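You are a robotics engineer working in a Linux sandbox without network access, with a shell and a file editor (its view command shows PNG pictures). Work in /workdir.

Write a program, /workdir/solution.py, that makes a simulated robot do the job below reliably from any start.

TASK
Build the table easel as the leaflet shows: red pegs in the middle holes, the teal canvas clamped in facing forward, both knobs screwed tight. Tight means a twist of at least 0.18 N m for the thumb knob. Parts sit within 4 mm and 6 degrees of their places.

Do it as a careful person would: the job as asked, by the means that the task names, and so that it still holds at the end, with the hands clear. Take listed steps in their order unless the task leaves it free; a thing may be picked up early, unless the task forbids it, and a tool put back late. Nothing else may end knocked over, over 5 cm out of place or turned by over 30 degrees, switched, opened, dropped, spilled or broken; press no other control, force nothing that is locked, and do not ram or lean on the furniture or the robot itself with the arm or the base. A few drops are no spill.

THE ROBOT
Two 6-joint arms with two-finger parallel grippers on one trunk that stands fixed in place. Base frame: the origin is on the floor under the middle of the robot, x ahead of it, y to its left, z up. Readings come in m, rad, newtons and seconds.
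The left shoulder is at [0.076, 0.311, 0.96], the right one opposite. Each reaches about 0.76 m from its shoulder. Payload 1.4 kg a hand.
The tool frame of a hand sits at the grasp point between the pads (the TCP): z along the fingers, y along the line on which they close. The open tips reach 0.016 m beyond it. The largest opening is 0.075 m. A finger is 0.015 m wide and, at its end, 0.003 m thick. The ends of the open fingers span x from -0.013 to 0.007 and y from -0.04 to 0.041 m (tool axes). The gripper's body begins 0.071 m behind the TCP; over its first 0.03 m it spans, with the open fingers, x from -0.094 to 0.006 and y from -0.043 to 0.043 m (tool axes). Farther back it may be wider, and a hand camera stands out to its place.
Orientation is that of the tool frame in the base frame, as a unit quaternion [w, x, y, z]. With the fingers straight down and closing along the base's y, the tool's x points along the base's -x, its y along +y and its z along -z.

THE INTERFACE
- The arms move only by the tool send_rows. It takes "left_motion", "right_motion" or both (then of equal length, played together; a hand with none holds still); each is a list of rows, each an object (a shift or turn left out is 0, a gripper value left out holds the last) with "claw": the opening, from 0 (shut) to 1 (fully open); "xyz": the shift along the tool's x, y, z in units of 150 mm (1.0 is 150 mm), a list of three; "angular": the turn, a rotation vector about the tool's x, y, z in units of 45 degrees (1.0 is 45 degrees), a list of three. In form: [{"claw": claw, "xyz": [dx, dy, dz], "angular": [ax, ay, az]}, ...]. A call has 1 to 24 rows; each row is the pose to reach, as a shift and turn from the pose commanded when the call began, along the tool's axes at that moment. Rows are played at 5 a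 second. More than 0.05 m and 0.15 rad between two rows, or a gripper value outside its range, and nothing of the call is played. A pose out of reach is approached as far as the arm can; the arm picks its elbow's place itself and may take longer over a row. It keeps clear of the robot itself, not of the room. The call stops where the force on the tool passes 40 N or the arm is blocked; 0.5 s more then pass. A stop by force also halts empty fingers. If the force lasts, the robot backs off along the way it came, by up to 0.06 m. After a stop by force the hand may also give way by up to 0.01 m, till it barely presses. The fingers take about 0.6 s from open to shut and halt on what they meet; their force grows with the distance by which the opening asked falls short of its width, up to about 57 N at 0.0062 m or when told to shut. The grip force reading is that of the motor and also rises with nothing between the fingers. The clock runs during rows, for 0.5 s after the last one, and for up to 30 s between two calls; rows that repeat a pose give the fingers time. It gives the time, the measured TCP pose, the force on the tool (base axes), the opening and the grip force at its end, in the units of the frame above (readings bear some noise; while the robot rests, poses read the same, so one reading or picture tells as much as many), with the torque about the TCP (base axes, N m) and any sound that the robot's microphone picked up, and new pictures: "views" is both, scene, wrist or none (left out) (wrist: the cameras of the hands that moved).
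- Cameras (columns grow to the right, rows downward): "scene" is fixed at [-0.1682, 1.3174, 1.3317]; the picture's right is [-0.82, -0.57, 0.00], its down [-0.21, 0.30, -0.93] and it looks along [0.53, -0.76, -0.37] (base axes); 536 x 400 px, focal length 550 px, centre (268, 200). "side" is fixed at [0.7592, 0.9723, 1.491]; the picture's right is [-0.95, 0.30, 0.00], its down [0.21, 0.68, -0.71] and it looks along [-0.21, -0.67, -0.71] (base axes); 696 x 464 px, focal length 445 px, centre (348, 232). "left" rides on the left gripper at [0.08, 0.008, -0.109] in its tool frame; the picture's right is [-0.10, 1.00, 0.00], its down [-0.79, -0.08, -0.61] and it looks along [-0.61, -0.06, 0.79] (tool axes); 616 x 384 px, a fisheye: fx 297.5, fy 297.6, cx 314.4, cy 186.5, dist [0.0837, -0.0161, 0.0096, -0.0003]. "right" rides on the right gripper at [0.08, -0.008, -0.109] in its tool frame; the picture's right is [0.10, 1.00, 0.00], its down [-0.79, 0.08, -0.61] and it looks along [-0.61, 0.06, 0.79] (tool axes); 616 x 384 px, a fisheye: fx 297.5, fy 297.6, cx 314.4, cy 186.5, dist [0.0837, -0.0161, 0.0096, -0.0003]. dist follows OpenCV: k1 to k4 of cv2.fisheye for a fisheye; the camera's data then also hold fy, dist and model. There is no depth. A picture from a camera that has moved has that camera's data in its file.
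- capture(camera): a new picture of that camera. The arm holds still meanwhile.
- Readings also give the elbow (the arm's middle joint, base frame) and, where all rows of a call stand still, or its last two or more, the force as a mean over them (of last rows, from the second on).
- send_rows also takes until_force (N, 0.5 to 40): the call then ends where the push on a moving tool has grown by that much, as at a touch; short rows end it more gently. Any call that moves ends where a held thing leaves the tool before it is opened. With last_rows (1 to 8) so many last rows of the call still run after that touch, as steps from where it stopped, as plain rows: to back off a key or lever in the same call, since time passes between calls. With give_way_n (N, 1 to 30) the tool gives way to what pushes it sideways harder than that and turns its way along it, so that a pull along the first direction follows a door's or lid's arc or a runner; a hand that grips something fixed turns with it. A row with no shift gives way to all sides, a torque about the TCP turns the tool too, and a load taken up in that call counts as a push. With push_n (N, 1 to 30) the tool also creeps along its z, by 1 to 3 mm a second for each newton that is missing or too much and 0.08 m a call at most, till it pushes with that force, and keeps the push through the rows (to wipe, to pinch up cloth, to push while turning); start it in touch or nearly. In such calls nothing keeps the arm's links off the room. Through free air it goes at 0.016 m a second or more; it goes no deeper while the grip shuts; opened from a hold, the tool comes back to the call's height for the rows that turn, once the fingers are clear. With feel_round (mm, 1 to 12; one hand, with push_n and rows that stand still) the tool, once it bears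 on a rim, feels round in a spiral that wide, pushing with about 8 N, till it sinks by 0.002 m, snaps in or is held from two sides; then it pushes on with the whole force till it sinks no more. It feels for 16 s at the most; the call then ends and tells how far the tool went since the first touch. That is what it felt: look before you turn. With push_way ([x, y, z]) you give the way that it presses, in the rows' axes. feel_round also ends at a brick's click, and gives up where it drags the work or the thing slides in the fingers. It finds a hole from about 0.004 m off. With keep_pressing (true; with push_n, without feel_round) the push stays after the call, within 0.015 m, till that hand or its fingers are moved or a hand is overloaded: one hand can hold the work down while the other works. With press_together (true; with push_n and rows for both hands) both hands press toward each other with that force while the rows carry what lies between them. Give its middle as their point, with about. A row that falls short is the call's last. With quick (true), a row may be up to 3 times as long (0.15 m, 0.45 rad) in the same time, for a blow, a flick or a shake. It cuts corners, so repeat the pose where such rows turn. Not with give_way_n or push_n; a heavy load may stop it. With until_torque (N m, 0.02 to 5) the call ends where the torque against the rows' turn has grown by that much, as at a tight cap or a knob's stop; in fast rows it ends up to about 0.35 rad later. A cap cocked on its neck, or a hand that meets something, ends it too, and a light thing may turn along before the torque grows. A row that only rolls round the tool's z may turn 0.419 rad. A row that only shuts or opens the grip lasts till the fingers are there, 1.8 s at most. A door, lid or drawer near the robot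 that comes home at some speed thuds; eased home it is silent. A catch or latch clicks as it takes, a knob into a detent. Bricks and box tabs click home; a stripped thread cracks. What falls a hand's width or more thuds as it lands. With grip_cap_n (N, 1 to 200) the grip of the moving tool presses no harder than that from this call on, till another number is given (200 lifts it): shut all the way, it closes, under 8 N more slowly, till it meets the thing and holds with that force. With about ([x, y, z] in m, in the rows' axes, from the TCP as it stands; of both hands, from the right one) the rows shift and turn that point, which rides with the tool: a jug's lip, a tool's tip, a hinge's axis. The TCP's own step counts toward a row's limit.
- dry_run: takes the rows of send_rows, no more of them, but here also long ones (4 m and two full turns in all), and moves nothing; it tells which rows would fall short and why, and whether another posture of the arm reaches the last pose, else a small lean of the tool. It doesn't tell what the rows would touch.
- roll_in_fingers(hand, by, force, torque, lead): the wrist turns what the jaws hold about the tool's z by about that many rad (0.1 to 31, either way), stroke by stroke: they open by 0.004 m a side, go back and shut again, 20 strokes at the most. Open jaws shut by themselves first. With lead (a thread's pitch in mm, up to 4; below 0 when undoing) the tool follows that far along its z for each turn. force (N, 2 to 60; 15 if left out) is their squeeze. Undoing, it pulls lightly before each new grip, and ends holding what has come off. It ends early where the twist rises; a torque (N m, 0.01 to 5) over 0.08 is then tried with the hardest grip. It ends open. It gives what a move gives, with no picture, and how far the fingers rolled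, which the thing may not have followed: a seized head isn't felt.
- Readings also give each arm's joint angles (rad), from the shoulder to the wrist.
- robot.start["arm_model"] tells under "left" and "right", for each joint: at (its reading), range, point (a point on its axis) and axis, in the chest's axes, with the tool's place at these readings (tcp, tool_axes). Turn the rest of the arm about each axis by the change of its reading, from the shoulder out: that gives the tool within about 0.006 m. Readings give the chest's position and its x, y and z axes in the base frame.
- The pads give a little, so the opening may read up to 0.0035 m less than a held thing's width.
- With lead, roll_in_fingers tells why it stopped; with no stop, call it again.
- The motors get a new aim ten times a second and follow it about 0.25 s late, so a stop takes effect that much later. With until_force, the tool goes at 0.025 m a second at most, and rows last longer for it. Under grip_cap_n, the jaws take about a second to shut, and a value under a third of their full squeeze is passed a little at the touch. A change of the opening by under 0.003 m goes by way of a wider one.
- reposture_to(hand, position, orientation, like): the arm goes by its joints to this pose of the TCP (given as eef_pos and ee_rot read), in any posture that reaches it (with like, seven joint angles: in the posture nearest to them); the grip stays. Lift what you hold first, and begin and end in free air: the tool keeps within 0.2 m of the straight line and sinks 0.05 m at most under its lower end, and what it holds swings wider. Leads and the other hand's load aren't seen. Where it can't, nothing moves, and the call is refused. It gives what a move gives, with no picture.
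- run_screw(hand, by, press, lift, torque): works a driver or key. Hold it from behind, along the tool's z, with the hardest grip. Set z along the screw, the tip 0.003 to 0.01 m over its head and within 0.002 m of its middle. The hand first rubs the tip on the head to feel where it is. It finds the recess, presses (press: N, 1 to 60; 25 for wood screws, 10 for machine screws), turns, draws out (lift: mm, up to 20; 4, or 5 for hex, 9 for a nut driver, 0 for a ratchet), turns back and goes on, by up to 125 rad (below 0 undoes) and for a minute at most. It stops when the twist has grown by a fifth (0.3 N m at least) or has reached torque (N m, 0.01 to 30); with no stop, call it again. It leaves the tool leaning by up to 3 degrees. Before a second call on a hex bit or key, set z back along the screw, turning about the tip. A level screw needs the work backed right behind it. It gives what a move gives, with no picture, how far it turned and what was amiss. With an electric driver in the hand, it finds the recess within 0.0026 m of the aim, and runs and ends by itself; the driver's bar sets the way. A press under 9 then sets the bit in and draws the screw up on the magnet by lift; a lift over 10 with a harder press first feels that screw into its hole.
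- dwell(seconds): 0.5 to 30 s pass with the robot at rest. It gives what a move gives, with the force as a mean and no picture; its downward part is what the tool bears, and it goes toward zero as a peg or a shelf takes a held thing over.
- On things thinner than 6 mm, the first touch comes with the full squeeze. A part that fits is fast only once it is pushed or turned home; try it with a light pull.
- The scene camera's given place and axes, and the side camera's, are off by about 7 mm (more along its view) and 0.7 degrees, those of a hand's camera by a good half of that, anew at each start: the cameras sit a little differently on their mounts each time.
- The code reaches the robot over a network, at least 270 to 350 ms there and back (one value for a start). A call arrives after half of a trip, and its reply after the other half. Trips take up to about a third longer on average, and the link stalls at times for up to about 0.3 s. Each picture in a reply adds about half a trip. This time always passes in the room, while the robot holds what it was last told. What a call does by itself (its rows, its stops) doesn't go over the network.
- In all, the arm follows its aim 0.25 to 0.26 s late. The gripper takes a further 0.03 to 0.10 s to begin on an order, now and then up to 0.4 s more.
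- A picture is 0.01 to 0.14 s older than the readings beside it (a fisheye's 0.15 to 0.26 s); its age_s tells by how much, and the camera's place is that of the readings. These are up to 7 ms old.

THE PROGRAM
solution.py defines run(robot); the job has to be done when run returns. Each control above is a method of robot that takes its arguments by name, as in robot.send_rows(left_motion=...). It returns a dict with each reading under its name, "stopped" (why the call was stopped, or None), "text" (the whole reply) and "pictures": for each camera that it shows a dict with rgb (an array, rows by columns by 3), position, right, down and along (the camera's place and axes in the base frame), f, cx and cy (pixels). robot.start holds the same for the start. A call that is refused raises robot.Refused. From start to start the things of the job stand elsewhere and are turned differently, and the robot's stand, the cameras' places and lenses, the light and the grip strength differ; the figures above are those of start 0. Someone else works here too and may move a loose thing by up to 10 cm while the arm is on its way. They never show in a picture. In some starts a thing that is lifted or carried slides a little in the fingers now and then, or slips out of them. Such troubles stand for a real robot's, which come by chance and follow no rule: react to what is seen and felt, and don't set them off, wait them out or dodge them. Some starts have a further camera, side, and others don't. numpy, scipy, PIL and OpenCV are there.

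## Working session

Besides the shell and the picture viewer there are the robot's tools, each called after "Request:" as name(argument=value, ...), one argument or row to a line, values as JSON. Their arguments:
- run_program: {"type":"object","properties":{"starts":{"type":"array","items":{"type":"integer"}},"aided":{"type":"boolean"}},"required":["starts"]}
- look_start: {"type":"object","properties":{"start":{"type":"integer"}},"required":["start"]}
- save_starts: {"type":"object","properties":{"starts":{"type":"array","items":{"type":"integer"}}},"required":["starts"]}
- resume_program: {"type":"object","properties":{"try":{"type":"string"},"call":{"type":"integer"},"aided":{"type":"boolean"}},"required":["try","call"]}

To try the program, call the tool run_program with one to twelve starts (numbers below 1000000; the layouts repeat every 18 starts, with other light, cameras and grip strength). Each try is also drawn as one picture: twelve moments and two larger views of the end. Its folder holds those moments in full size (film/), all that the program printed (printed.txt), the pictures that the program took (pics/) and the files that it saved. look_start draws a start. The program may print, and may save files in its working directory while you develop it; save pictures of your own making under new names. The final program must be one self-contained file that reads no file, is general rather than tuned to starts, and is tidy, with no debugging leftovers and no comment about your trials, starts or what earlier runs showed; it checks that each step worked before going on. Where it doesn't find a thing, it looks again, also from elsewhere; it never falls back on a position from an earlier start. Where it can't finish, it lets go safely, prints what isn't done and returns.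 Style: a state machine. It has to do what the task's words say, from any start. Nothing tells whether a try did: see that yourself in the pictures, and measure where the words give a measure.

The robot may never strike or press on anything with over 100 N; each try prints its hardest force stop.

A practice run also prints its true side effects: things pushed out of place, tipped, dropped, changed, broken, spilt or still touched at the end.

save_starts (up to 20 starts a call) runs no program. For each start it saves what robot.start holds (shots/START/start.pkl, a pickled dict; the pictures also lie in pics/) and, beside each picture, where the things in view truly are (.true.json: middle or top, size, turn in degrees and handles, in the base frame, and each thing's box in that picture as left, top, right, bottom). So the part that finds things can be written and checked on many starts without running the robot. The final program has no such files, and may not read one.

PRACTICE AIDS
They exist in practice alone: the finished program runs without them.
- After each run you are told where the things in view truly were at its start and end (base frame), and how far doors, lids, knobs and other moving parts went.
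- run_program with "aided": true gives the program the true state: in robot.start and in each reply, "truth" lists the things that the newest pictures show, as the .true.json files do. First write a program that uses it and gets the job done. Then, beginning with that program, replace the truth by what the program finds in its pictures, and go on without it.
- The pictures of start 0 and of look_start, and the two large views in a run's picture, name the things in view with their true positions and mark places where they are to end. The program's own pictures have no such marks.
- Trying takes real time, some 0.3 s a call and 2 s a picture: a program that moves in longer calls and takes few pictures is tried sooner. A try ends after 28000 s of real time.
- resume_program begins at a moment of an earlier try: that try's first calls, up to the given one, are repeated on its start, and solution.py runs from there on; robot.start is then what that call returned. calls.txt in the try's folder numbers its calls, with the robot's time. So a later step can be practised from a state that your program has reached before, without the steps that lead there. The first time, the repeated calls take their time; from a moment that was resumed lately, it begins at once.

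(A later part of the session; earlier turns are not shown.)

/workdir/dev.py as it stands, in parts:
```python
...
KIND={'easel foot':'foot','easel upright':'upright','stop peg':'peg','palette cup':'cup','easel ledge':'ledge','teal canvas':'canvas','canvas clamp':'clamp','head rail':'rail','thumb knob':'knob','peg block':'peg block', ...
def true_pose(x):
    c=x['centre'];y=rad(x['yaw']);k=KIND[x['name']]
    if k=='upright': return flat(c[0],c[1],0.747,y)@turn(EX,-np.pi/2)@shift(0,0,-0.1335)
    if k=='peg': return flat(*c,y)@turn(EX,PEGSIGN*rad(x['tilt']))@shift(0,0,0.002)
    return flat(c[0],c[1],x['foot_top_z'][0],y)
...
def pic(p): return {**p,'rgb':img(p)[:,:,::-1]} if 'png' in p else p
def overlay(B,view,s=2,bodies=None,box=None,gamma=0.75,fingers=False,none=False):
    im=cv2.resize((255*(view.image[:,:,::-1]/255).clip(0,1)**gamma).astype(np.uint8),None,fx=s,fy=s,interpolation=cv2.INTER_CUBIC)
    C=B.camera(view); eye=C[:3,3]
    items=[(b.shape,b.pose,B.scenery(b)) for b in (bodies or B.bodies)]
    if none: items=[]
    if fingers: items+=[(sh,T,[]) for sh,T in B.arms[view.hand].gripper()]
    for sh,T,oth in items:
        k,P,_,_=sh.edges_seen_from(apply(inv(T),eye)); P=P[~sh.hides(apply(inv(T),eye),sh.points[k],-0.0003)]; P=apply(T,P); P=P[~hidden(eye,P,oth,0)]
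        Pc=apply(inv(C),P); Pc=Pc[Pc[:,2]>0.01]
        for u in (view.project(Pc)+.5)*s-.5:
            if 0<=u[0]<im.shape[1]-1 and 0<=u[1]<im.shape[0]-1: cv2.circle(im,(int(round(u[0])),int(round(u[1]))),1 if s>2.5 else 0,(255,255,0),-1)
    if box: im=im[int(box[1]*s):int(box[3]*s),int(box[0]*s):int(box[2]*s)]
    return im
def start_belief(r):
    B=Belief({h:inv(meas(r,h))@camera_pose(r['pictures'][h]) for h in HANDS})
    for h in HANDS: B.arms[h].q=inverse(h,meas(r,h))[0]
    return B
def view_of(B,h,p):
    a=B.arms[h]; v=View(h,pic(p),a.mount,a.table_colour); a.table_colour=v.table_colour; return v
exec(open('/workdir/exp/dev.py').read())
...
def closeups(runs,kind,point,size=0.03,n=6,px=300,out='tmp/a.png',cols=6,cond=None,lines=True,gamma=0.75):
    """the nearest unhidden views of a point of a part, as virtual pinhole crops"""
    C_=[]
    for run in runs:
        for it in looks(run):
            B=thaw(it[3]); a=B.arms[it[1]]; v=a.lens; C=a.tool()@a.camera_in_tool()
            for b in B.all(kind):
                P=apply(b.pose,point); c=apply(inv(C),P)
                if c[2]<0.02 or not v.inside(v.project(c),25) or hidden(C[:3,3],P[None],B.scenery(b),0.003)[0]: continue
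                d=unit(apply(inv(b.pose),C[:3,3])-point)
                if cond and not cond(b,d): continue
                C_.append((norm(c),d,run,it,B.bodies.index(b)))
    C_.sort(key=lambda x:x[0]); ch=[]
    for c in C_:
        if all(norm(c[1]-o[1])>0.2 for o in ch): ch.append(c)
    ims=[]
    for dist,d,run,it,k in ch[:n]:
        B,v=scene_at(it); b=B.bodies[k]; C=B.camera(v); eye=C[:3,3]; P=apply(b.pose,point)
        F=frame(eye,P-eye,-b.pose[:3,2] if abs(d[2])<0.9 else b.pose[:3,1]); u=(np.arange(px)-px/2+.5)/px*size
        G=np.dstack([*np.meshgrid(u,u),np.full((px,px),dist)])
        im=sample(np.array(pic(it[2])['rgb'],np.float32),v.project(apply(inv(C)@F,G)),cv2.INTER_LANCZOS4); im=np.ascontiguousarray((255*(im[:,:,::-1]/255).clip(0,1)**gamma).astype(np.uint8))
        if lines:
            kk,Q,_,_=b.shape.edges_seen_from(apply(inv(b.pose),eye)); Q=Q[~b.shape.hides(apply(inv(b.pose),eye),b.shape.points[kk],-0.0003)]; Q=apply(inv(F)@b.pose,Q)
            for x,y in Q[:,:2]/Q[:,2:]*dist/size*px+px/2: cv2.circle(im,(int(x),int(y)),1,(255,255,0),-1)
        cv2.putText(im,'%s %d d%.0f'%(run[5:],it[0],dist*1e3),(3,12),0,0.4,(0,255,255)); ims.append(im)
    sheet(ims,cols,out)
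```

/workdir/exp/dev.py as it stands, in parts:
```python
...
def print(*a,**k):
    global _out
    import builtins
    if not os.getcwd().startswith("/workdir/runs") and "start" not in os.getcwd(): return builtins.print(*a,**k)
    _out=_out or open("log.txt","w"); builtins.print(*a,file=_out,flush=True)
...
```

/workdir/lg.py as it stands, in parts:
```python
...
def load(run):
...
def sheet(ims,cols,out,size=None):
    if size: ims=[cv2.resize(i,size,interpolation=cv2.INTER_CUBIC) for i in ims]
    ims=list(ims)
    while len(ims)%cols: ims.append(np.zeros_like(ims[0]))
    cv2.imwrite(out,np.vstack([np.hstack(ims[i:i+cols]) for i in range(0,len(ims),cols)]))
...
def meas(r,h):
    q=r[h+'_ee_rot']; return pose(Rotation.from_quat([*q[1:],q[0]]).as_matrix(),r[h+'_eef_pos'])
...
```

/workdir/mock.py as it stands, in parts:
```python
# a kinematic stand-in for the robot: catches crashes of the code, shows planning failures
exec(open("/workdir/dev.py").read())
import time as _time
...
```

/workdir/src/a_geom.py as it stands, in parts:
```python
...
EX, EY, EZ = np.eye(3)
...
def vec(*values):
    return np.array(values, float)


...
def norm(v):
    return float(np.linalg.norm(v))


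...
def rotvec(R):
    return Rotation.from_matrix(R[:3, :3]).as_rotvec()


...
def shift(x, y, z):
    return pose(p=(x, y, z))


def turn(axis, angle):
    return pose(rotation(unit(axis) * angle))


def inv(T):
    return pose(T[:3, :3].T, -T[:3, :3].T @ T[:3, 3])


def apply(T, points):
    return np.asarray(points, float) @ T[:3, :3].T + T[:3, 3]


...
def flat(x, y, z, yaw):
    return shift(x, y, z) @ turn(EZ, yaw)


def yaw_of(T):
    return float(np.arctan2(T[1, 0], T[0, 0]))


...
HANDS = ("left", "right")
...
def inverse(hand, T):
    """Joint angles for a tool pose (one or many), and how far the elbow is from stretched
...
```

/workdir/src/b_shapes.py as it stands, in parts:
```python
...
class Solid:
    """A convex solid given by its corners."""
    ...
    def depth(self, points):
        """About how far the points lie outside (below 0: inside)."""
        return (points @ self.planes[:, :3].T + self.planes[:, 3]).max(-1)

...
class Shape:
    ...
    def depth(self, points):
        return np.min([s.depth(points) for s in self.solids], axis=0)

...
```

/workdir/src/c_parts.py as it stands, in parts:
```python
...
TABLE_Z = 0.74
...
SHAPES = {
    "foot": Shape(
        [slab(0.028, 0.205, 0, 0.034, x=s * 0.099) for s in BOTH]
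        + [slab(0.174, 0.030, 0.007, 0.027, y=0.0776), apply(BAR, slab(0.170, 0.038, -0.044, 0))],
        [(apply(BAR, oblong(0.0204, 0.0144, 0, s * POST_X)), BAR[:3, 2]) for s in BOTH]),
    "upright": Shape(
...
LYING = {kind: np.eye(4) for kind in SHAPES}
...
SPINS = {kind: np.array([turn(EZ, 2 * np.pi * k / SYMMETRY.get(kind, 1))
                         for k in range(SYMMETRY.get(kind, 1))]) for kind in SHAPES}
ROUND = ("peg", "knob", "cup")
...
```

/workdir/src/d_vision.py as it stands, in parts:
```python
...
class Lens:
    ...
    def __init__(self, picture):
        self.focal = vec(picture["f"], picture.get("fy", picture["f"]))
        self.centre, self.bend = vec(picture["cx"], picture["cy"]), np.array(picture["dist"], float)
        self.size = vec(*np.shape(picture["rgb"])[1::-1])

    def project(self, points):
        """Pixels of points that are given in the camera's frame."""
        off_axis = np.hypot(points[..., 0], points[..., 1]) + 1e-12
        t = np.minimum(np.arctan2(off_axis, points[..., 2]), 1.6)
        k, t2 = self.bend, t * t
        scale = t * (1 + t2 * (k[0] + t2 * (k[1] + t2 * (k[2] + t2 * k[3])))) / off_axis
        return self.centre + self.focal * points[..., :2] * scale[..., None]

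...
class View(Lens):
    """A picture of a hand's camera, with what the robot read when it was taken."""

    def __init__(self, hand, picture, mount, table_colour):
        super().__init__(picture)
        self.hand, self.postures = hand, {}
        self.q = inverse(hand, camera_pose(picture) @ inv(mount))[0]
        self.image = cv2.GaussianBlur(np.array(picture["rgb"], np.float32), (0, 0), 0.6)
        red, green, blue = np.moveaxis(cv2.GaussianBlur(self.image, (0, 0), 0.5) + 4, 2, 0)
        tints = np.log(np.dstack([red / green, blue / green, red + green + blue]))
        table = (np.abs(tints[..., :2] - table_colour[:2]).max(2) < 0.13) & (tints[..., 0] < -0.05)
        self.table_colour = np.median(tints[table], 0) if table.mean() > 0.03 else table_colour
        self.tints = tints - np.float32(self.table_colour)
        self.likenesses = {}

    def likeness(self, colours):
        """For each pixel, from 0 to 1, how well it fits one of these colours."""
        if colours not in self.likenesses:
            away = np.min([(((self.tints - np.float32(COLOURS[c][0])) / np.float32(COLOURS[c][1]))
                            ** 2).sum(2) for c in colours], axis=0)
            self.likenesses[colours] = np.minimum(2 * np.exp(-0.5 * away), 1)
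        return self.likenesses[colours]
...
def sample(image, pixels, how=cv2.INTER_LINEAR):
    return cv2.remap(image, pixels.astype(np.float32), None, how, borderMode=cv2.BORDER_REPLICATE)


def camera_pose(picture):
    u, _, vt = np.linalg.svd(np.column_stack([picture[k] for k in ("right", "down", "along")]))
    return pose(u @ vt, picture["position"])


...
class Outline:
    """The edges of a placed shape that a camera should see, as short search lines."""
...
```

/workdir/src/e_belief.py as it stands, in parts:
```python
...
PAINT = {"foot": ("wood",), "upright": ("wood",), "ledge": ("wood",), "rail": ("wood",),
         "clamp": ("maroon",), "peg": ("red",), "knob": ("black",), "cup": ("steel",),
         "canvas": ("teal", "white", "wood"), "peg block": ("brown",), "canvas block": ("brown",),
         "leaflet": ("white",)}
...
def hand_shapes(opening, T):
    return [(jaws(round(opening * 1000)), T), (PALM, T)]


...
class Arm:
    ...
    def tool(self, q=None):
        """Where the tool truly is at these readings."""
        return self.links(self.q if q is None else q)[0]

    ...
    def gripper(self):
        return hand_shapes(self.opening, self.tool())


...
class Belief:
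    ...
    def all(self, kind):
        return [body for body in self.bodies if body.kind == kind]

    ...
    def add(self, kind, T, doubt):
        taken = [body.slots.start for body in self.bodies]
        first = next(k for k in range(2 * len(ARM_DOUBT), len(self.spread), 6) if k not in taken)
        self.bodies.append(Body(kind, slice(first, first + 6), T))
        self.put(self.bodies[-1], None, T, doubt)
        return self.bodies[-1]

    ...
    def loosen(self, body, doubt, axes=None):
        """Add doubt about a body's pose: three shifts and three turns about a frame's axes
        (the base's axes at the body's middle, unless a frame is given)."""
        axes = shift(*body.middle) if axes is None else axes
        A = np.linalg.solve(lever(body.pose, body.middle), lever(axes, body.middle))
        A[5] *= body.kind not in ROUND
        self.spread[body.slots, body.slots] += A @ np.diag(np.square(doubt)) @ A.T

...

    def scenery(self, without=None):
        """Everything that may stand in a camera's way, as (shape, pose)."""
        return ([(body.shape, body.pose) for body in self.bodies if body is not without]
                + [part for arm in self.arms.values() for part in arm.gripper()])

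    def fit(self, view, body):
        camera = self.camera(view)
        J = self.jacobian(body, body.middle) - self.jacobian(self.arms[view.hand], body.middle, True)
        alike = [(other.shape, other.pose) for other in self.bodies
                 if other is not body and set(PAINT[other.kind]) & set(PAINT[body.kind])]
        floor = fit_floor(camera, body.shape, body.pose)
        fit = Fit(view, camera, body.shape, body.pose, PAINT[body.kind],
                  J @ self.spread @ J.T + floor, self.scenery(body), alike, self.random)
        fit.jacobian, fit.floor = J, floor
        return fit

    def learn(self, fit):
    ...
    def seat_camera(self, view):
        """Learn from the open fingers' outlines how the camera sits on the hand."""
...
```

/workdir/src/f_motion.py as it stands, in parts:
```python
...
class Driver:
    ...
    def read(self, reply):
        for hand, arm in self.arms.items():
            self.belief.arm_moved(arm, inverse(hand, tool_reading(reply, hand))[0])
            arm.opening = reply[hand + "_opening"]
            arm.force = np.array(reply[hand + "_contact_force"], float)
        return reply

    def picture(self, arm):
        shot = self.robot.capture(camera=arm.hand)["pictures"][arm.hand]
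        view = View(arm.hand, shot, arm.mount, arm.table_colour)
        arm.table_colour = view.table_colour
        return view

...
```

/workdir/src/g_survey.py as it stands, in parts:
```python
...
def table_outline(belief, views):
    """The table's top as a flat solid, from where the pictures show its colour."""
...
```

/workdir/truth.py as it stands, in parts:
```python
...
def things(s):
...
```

```bash
cd /workdir; export OMP_NUM_THREADS=1 OPENBLAS_NUM_THREADS=1; cat > src/ga_finding.py <<'E'
# ---------------------------------------------------------------- finding things

WHOLE_TABLE = (0.16, 0.94, -0.56, 0.88)
INVENTORY = {"foot": 1, "leaflet": 1, "ledge": 1, "upright": 2, "clamp": 1, "canvas block": 1,
             "canvas": 1, "rail": 1, "peg block": 1, "peg": 2, "knob": 2, "cup": 2}
IN_GROOVE = shift(0, 0, 0.006)

# The ways in which a thing may rest, each with the height at which its outline is plainest.
RESTS = {kind: [(LYING[kind], height)] for kind, height in {
    "foot": 0.026, "leaflet": 0.0, "ledge": 0.0135, "upright": 0.0135, "canvas block": 0.013,
    "clamp": 0.0165, "rail": 0.0115, "peg block": 0.025, "peg": 0.007, "knob": 0.014, "cup": 0.02}.items()}
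RESTS["peg"].append((shift(0, 0, 0.026), 0.036))
SEARCH_COLOURS = {**PAINT, "canvas block": ("brown", "maroon", "teal", "white"), "cup": ("steel", "black"),
                  "clamp": ("maroon", "brown"), "peg block": ("brown", "maroon")}


def silhouette(view, camera, placed):
    """The pixels that these placed shapes cover."""
    mask = np.zeros(view.image.shape[:2], np.uint8)
    for shape, T in placed:
        for solid in shape.solids:
            points = apply(inv(camera) @ T, solid.wires)
            points = points[points[:, 2] > 0.005]
            if len(points) > 2:
                cv2.fillConvexPoly(mask, cv2.convexHull(np.round(view.project(points)).astype(np.int32)), 1)
    return cv2.dilate(mask, np.ones((5, 5), np.uint8))


def colour_map(belief, views, cells, colours, see_through=()):
    """How well the pictures show these colours at each cell, where no known thing is in the way."""
    total, weights = np.zeros((2,) + cells.shape[:2], np.float32)
    size, coarse = cells.shape[1::-1], cv2.resize(cells, None, fx=0.25, fy=0.25, interpolation=cv2.INTER_AREA)
    for view in views:
        camera = belief.camera(view)
        seen = apply(inv(camera), coarse)
        pixels = cv2.resize(view.project(seen).astype(np.float32), size)
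        known = [(b.shape, b.pose) for b in belief.bodies if b.kind not in see_through]
        free = 1 - silhouette(view, camera, known + view.hands(belief)).astype(np.float32)
        weight = cv2.resize((view.inside(view.project(seen), 6) / (seen ** 2).sum(2) ** 2).astype(np.float32), size)
        weight *= sample(free, pixels)
        total += weight * sample(view.likeness(colours), pixels)
        weights += weight
    return (total + 0.3) / (weights + 1)


def stencil(kind, rest, height, pixel):
    """A thing's outline from above as a filter: plus inside it, minus round it and in its holes."""
    shape = SHAPES[kind]
    middle = apply(rest, shape.middle) * vec(1, 1, 0)
    steps = np.arange(-int(shape.radius / pixel) - 5, int(shape.radius / pixel) + 6) * pixel
    x, y = np.meshgrid(steps, steps, indexing="ij")
    points = apply(inv(rest), np.dstack([x, y, np.full(x.shape, height)]) + middle)
    inside = shape.depth(points) < 0
    for outline, normal in shape.rims:
        if (rest[:3, :3] @ normal)[2] > 0.9:
            inside &= Solid(np.vstack([outline + 0.05 * normal, outline - 0.05 * normal])).depth(points) > 0
    if kind == "leaflet":
        inside = (np.abs(points[..., 0]) < 0.21) & (np.abs(points[..., 1] + 0.0865) < 0.01)
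    around = ndimage.binary_dilation(inside, iterations=2 + (pixel < 0.003)) & ~inside
    around &= (kind != "leaflet") | (points[..., 1] < -0.0765)
    return np.float32(inside / inside.sum() - around / around.sum()), middle


def candidates(belief, views, kind, region):
    """The poses, likeliest first, at which the pictures' colours suggest such a thing."""
    shape, found = SHAPES[kind], []
    pixel = 0.004 if shape.radius > 0.06 else 0.002
    x, y = (low + pixel * np.arange(4 * int((high - low) / pixel / 4)) for low, high in (region[:2], region[2:]))
    x, y = np.meshgrid(x, y, indexing="ij")
    for rest, height in RESTS[kind]:
        cells = np.dstack([x, y, np.full(x.shape, TABLE_Z + height)])
        shown = colour_map(belief, views, cells, SEARCH_COLOURS[kind], ("peg block",) * (kind == "peg"))
        kernel, middle = stencil(kind, rest, height, pixel)
        count = 1 if kind in ROUND and abs(rest[2, 2]) > 0.9 else 2 * int(max(1.6 * shape.radius / pixel, 12))
        scores, yaws = np.full(x.shape, -1.0), np.zeros(x.shape)
        for yaw in np.arange(count) * 2 * np.pi / count:
            spin = cv2.getRotationMatrix2D((len(kernel) // 2,) * 2, np.degrees(yaw), 1)
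            score = cv2.filter2D(shown, -1, cv2.warpAffine(kernel, spin, kernel.shape))
            yaws[score > scores], scores = yaw, np.maximum(scores, score)
        if belief.table and kind != "leaflet":
            scores[belief.table.depth(cells) > 0] = -1
        peaks = (scores > 0.2) & (scores == ndimage.maximum_filter(scores, 2 * int(0.012 / pixel) + 1))
        found += [(scores[i, j], flat(x[i, j], y[i, j], TABLE_Z, yaws[i, j]), shift(*-middle) @ rest)
                  for i, j in np.argwhere(peaks)]
    return sorted(found, key=lambda item: -item[0])


def rest_doubt(kind, T):
    tilt = 0.05 if kind == "leaflet" or kind == "peg" and T[2, 2] > 0.9 else 0.001
    size = SHAPES[kind].radius
    return vec(0.002 + 0.02 * size, 0.002 + 0.02 * size, 0.0002 + tilt / 30, tilt, tilt, 0.0018 / size + 0.02)


def best_views(belief, views, kind, T, count):
    """The views that show most of such a thing at T."""
    def lines(view):
        camera = belief.camera(view)
        outline = Outline(view, camera, SHAPES[kind], T, T[:3, 3], belief.scenery(view), [])
        return outline.weight.sum()
    return sorted(views, key=lines, reverse=True)[:count]


def support(belief, views, kind, T):
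    """How many lines of such a thing's outline at T the views bear out, and how many it has."""
    body = belief.add(kind, T, rest_doubt(kind, T))
    fits = [belief.fit(view, body) for view in views]
    belief.bodies.remove(body)
    return sum(fit.evidence for fit in fits), sum(fit.lines for fit in fits)


def find(belief, views, kind, region=WHOLE_TABLE):
    """Find one more thing of this kind in the views and add it to the belief; None if none shows."""
    best, options = (0.0, None), candidates(belief, views, kind, region)[:4]
    for score, spot, rest in options:
        if score > 0.7 * options[0][0]:
            telling = best_views(belief, views, kind, spot @ rest, 3)
            flips = kind in ("foot", "ledge", "upright", "clamp") or kind == "peg" and rest[2, 2] < 0.9
            for T in (spot @ rest, spot @ turn(EZ, np.pi) @ rest)[:1 + flips]:
                evidence, lines = support(belief, telling, kind, T)
                quality = evidence / (lines + 3)
                print("   cand", kind, "%.2f %.2f %d" % (score, quality, lines), T[:3, 3] * 1e3, np.degrees(yaw_of(T)).round())
                best = max(best, (quality * score ** 0.5 * (quality > 0.45), T), key=lambda item: item[0])
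    if best[0] > 0:
        return settle_on(belief, views, kind, best[1])


def settle_on(belief, views, kind, T):
    """Add a thing at about T, and learn from all the views that show it."""
    order = best_views(belief, views, kind, T, len(views))
    body = belief.add(kind, T, rest_doubt(kind, T))
    for view in order:
        fit = belief.fit(view, body)
        if fit.good:
            belief.learn(fit)
    return body


def find_first_foot(belief, views):
    """Find the foot before the arms' errors are known: in the one picture that shows it best."""
    scores = [(candidates(belief, [view], "foot", (0.2, 0.9, -0.3, 0.7)) + [(0,)])[0][0] for view in views]
    for k in np.argsort(scores)[::-1][:3]:
        foot = find(belief, [views[k]], "foot")
        if foot:
            belief.loosen(foot, (0.02, 0.02, 0, 0, 0, 0.06))
            for view in [views[k]] + [views[j] for j in np.argsort(scores)[::-1] if j != k]:
                fit = belief.fit(view, foot)
                print("%.2f/%d" % (fit.quality, fit.lines), end=" ")
                if fit.good:
                    belief.learn(fit)
            return foot


def find_canvas(belief, views):
    """The canvas stands in its block's groove; its teal face tells which way round."""
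    best = 0.15, None
    x, z = np.meshgrid(np.linspace(-0.06, 0.06, 24), np.linspace(0.03, 0.09, 12))
    for block in belief.all("canvas block"):
        for T in (block.pose @ IN_GROOVE, block.pose @ turn(EZ, np.pi) @ IN_GROOVE):
            face = apply(T, np.dstack([x, np.full(x.shape, -0.008), z]))
            facing = [view for view in views if apply(inv(T), belief.camera(view)[:3, 3])[1] < -0.03]
            teal = colour_map(belief, facing, face, ("teal",), ("canvas block",)).mean() * bool(facing)
            print("   teal", teal)
            best = max(best, (teal, T), key=lambda item: item[0])
    return None if best[1] is None else settle_on(belief, views, "canvas", best[1])


def take_stock(belief, views):
    """Find in the views what is still missing of the inventory; tells which kinds remain missing."""
    if not belief.all("foot") and not find_first_foot(belief, views):
        return list(INVENTORY)
    belief.table = table_outline(belief, views)
    for kind, count in INVENTORY.items():
        for _ in range(count - len(belief.all(kind))):
            find_canvas(belief, views) if kind == "canvas" else find(belief, views, kind)
    return [kind for kind, count in INVENTORY.items() if len(belief.all(kind)) < count]
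E
python3 - <<'E'
s=open('/workdir/src/d_vision.py').read()
s=s.replace("""    def __init__(self, hand, picture, mount, table_colour):
        super().__init__(picture)
        self.hand, self.postures = hand, {}
        self.q = inverse(hand, camera_pose(picture) @ inv(mount))[0]
""","""    def __init__(self, arms, hand, picture):
        super().__init__(picture)
        self.hand, table_colour = hand, arms[hand].table_colour
        self.postures = {side: (arm.q, arm.opening) for side, arm in arms.items()}
        self.q = inverse(hand, camera_pose(picture) @ inv(arms[hand].mount))[0]
""")
s=s.replace("""        self.likenesses = {}

    def likeness(""","""        self.likenesses = {}

    def hands(self, belief):
        \"\"\"Both hands as they stood when the picture was taken, as (shape, pose).\"\"\"
        return [part for side, (q, opening) in self.postures.items()
                for part in hand_shapes(opening, belief.arms[side].tool(self.q if side == self.hand else q))]

    def likeness(""")
open('/workdir/src/d_vision.py','w').write(s)
s=open('/workdir/src/e_belief.py').read()
s=s.replace("""    def scenery(self, without=None):
        \"\"\"Everything that may stand in a camera's way, as (shape, pose).\"\"\"
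        return ([(body.shape, body.pose) for body in self.bodies if body is not without]
                + [part for arm in self.arms.values() for part in arm.gripper()])
""","""    def scenery(self, view, without=None):
        \"\"\"Everything that may stand in the camera's way in a view, as (shape, pose).\"\"\"
        return [(body.shape, body.pose) for body in self.bodies if body is not without] + view.hands(self)
""").replace("self.scenery(body)","self.scenery(view, body)")
open('/workdir/src/e_belief.py','w').write(s)
s=open('/workdir/src/f_motion.py').read()
s=s.replace("View(arm.hand, shot, arm.mount, arm.table_colour)","View(self.arms, arm.hand, shot)")
open('/workdir/src/f_motion.py','w').write(s)
s=open('/workdir/dev.py').read()
s=s.replace("View(h,pic(p),a.mount,a.table_colour)","View(B.arms,h,pic(p))").replace("B.scenery(b)) for b in (bodies","B.scenery(view,b)) for b in (bodies").replace("P[None],B.scenery(b),","P[None],[(o.shape,o.pose) for o in B.bodies if o is not b],")
open('/workdir/dev.py','w').write(s)
E
cat > sv.py <<'E'
exec(open("/workdir/dev.py").read())
def survey_data(run):
    L=load(run); st=L[0][2]; B=start_belief(st); th={(x['name'],tuple(x['centre'])):x for x in st.get('truth',[])}
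    V=[view_of(B,h,st['pictures'][h]) for h in HANDS]
    for name,kw,r in L[1:]:
        if name=='capture':
            h=kw['camera']; V.append(view_of(B,h,r['pictures'][h])); th.update({(x['name'],tuple(x['centre'])):x for x in r.get('truth',[])})
            if len(V)==14: break
        elif name=='send_rows':
            for h in HANDS: B.arms[h].q=inverse(h,meas(r,h))[0]
    return B,V,list(th.values()),st
RUNS=['018_start%d'%s for s in (19,20,21,22,23,25,26,28,30,31,32,33)]
def compare(B,th):
    F=[true_pose(x) for x in th if KIND[x['name']]=='foot'][0]; A=F@inv(B.all('foot')[0].pose); out=[]
    for x in th:
        k=KIND[x['name']]; T=true_pose(x); m=apply(T,SHAPES[k].middle)
        if not B.all(k): out.append('%s MISSING'%k); continue
        b=min(B.all(k),key=lambda b:norm(apply(A,b.middle)-m)); E=inv(T)@A@b.pose
        ang=np.degrees(np.arccos(np.clip(E[2,2],-1,1)) if k in ROUND else min(norm(rotvec(E@s)) for s in SPINS[k]))
        d=norm(apply(A,b.middle)-m)*1e3
        out.append('%s %.0f/%.0f%s'%(k[:3],d,ang,' <<<<' if d>10 or ang>10 else ''))
    return ' '.join(out)
E
cat > t.py <<'E'
exec(open("sv.py").read())
for run in sys.argv[1:] or RUNS:
    B,V,th,st=survey_data(run); t=time.process_time()
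    for v in V[:2]: B.seat_camera(v)
    m=take_stock(B,V)
    print('##',run,m,'%.0f s'%(time.process_time()-t),compare(B,th))
E
python3 t.py 018_start25
```

```text
   cand foot 0.41 0.47 157 [ 592.0  212.0  740.0] 96.0
   cand foot 0.41 0.95 148 [ 592.0  212.0  740.0] -84.0
   cand foot 0.37 0.94 149 [ 536.0  208.0  740.0] -87.0
   cand foot 0.37 0.60 109 [ 536.0  208.0  740.0] 93.0
0.96/148 0.98/163 0.95/155 0.92/134 0.91/154 0.88/37 0.96/119 0.94/70 0.95/80 0.93/113 0.93/101 0.81/78 0.82/86 0.91/65    cand leaflet 0.71 0.25 260 [ 924.0  364.2  740.0] 0.0
   cand leaflet 0.71 0.80 248 [ 804.2  480.4  740.0] -89.0
   cand leaflet 0.68 0.17 305 [ 924.0 -492.3  740.0] 180.0
   cand leaflet 0.68 0.25 312 [ 804.0 -488.3  740.0] 180.0
   cand ledge 0.50 0.95 363 [ 516.0  548.0  740.0] -3.0
   cand ledge 0.50 0.85 405 [ 516.0  548.0  740.0] 177.0
   cand ledge 0.39 0.54 409 [ 468.0  552.0  740.0] 177.0
   cand ledge 0.39 0.53 369 [ 468.0  552.0  740.0] -3.0
   cand upright 0.59 0.96 293 [ 383.0  423.9  747.0] 85.0
   cand upright 0.59 0.73 273 [ 649.0  400.1  747.0] -95.0
   cand upright 0.59 0.93 303 [ 410.6  472.0  747.0] 88.0
   cand upright 0.59 0.68 301 [ 677.4  464.0  747.0] -92.0
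   cand upright 0.59 0.76 307 [ 613.0  404.1  747.0] -95.0
   cand upright 0.59 0.68 327 [ 347.0  427.9  747.0] 85.0
   cand upright 0.58 0.77 304 [ 633.4  468.0  747.0] -92.0
   cand upright 0.58 0.70 302 [ 366.6  476.0  747.0] 88.0
   cand upright 0.59 0.93 302 [ 410.6  472.0  747.0] 88.0
   cand upright 0.59 0.69 299 [ 677.4  464.0  747.0] -92.0
   cand upright 0.59 0.77 305 [ 633.4  468.0  747.0] -92.0
   cand upright 0.59 0.70 304 [ 366.6  476.0  747.0] 88.0
   cand clamp 0.52 0.87 252 [ 452.0   32.0  740.0] 0.0
   cand clamp 0.52 0.66 253 [ 452.0   32.0  740.0] 180.0
   cand clamp 0.48 0.23 237 [ 608.0 -176.0  740.0] -87.0
   cand clamp 0.48 0.29 230 [ 608.0 -176.0  740.0] 93.0
   cand clamp 0.47 0.39 209 [ 744.0  140.0  740.0] 81.0
   cand clamp 0.47 0.34 212 [ 744.0  140.0  740.0] -99.0
   cand clamp 0.46 0.24 211 [ 748.0  156.0  740.0] 74.0
   cand clamp 0.46 0.23 207 [ 748.0  156.0  740.0] -106.0
   cand canvas block 0.45 0.15 208 [ 744.0  124.0  740.0] 73.0
   cand canvas block 0.36 0.10 212 [ 612.0 -184.0  740.0] -88.0
   cand canvas block 0.36 0.17 212 [ 612.0 -144.0  740.0] -88.0
   cand rail 0.57 0.96 222 [ 500.0  -68.0  740.0] -174.0
   cand peg block 0.41 0.88 125 [ 608.0 -178.0  740.0] 88.0
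   cand peg block 0.40 0.13 130 [ 588.0 -176.0  740.0] -88.0
   cand peg block 0.38 0.34 106 [ 748.0  168.0  740.0] -102.0
   cand peg block 0.35 0.15 100 [ 762.0  192.0  740.0] -10.0
   cand peg 0.57 0.82 59 [ 487.7 -229.0  747.0] 60.0
   cand peg 0.57 0.41 58 [ 484.3 -227.0  747.0] -120.0
   cand peg 0.51 0.73 41 [ 712.0 -200.0  747.0] 0.0
   cand peg 0.51 0.43 37 [ 712.0 -196.0  747.0] 180.0
   cand peg 0.52 0.74 41 [ 712.0 -200.0  747.0] 0.0
   cand peg 0.52 0.44 36 [ 712.0 -196.0  747.0] 180.0
   cand knob 0.67 0.75 70 [ 456.0 -134.0  740.0] 0.0
   cand knob 0.62 0.79 70 [ 390.0  118.0  740.0] 0.0
   cand knob 0.67 0.75 71 [ 456.0 -136.0  740.0] 0.0
   cand cup 0.49 0.46 82 [ 634.0   14.0  740.0] 0.0
   cand cup 0.48 0.49 84 [ 584.0 -278.0  740.0] 0.0
   cand cup 0.49 0.47 81 [ 634.0   14.0  740.0] 0.0
## 018_start25 ['canvas block', 'canvas'] 47 s foo 0/0 upr 2/0 peg 5/2 cup 8/0 upr 2/0 peg 5/1 cup 7/0 led 4/0 canvas MISSING cla 2/1 rai 3/0 kno 2/0 kno 4/0 peg 4/179 <<<< canvas block MISSING lea 3/2
```

```bash
cd /workdir; export OMP_NUM_THREADS=1 OPENBLAS_NUM_THREADS=1; cat > t.py <<'E'
exec(open("sv.py").read())
B,V,th,st=survey_data('018_start25')
for v in V[:2]: B.seat_camera(v)
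cm=colour_map; ims=[]
def colour_map(*a):
    m=cm(*a); 
    if len(a[1])>1: ims.append(cv2.resize(cv2.cvtColor((m*255).astype(np.uint8)[::-1,::-1],cv2.COLOR_GRAY2BGR),(720,390)))
    return m
INVENTORY={k:INVENTORY[k] for k in list(INVENTORY)[:6]}
take_stock(B,V)
for k in ['foot','upright','ledge']:
    K=stencil(k,*RESTS[k][0],0.004)[0]; im=np.zeros((390,720,3),np.uint8); K=cv2.resize((128+127*np.sign(K)).astype(np.uint8),None,fx=4,fy=4,interpolation=0); im[:len(K),:len(K)]=K[:390,:,None]; ims.append(im)
sheet(ims,3,'tmp/a.png')
E
python3 t.py >/dev/null
```

```text
(no output)
```

View /workdir/tmp/a.png

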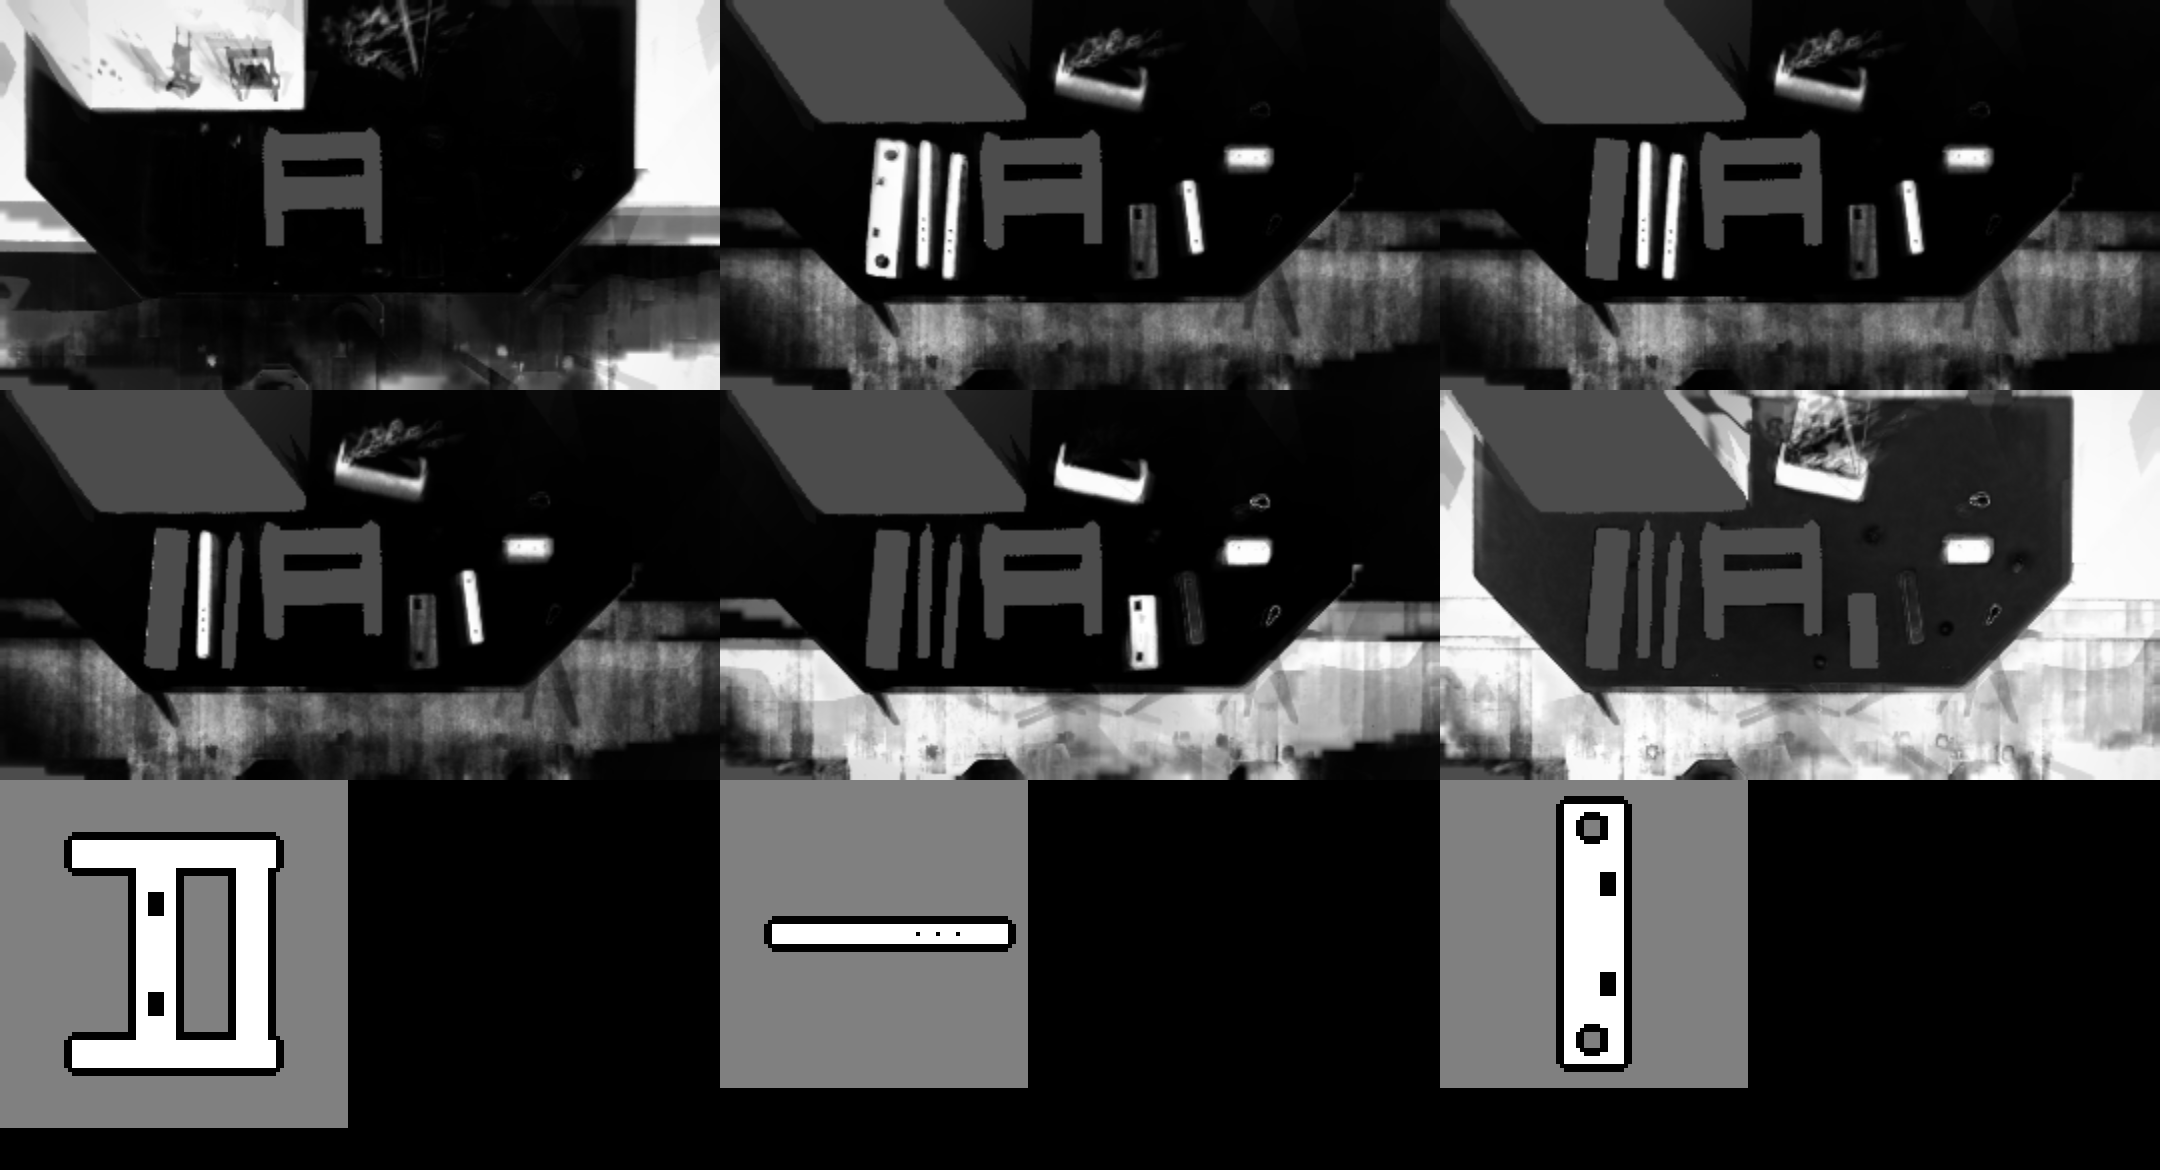

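```bash
cd /workdir; export OMP_NUM_THREADS=1 OPENBLAS_NUM_THREADS=1; cat > t.py <<'E'
exec(open("sv.py").read())
closeups(['018_start26','018_start28','018_start23','018_start25','018_start20'],'cup',vec(0,0,0.016),size=0.07,n=12,px=300,cols=6,gamma=0.6)
a=cv2.imread('tmp/a.png')
closeups(['018_start26','018_start28','018_start23','018_start25','018_start20'],'cup',vec(0,0,0.016),size=0.07,n=12,px=300,cols=6,gamma=0.6,lines=False)
cv2.imwrite('tmp/a.png',np.vstack([a,cv2.imread('tmp/a.png')]))
print([x for x in things(0) if 'cup' in x['name']][0])
E
python3 t.py
```

```text
{'name': 'palette cup', 'centre': [0.427, -0.079, 0.754], 'size': [0.038, 0.038, 0.028], 'yaw': -113.0, 'tilt': 0, 'foot_top_z': [0.74, 0.768], 'box': [320, 142, 349, 175]}
```

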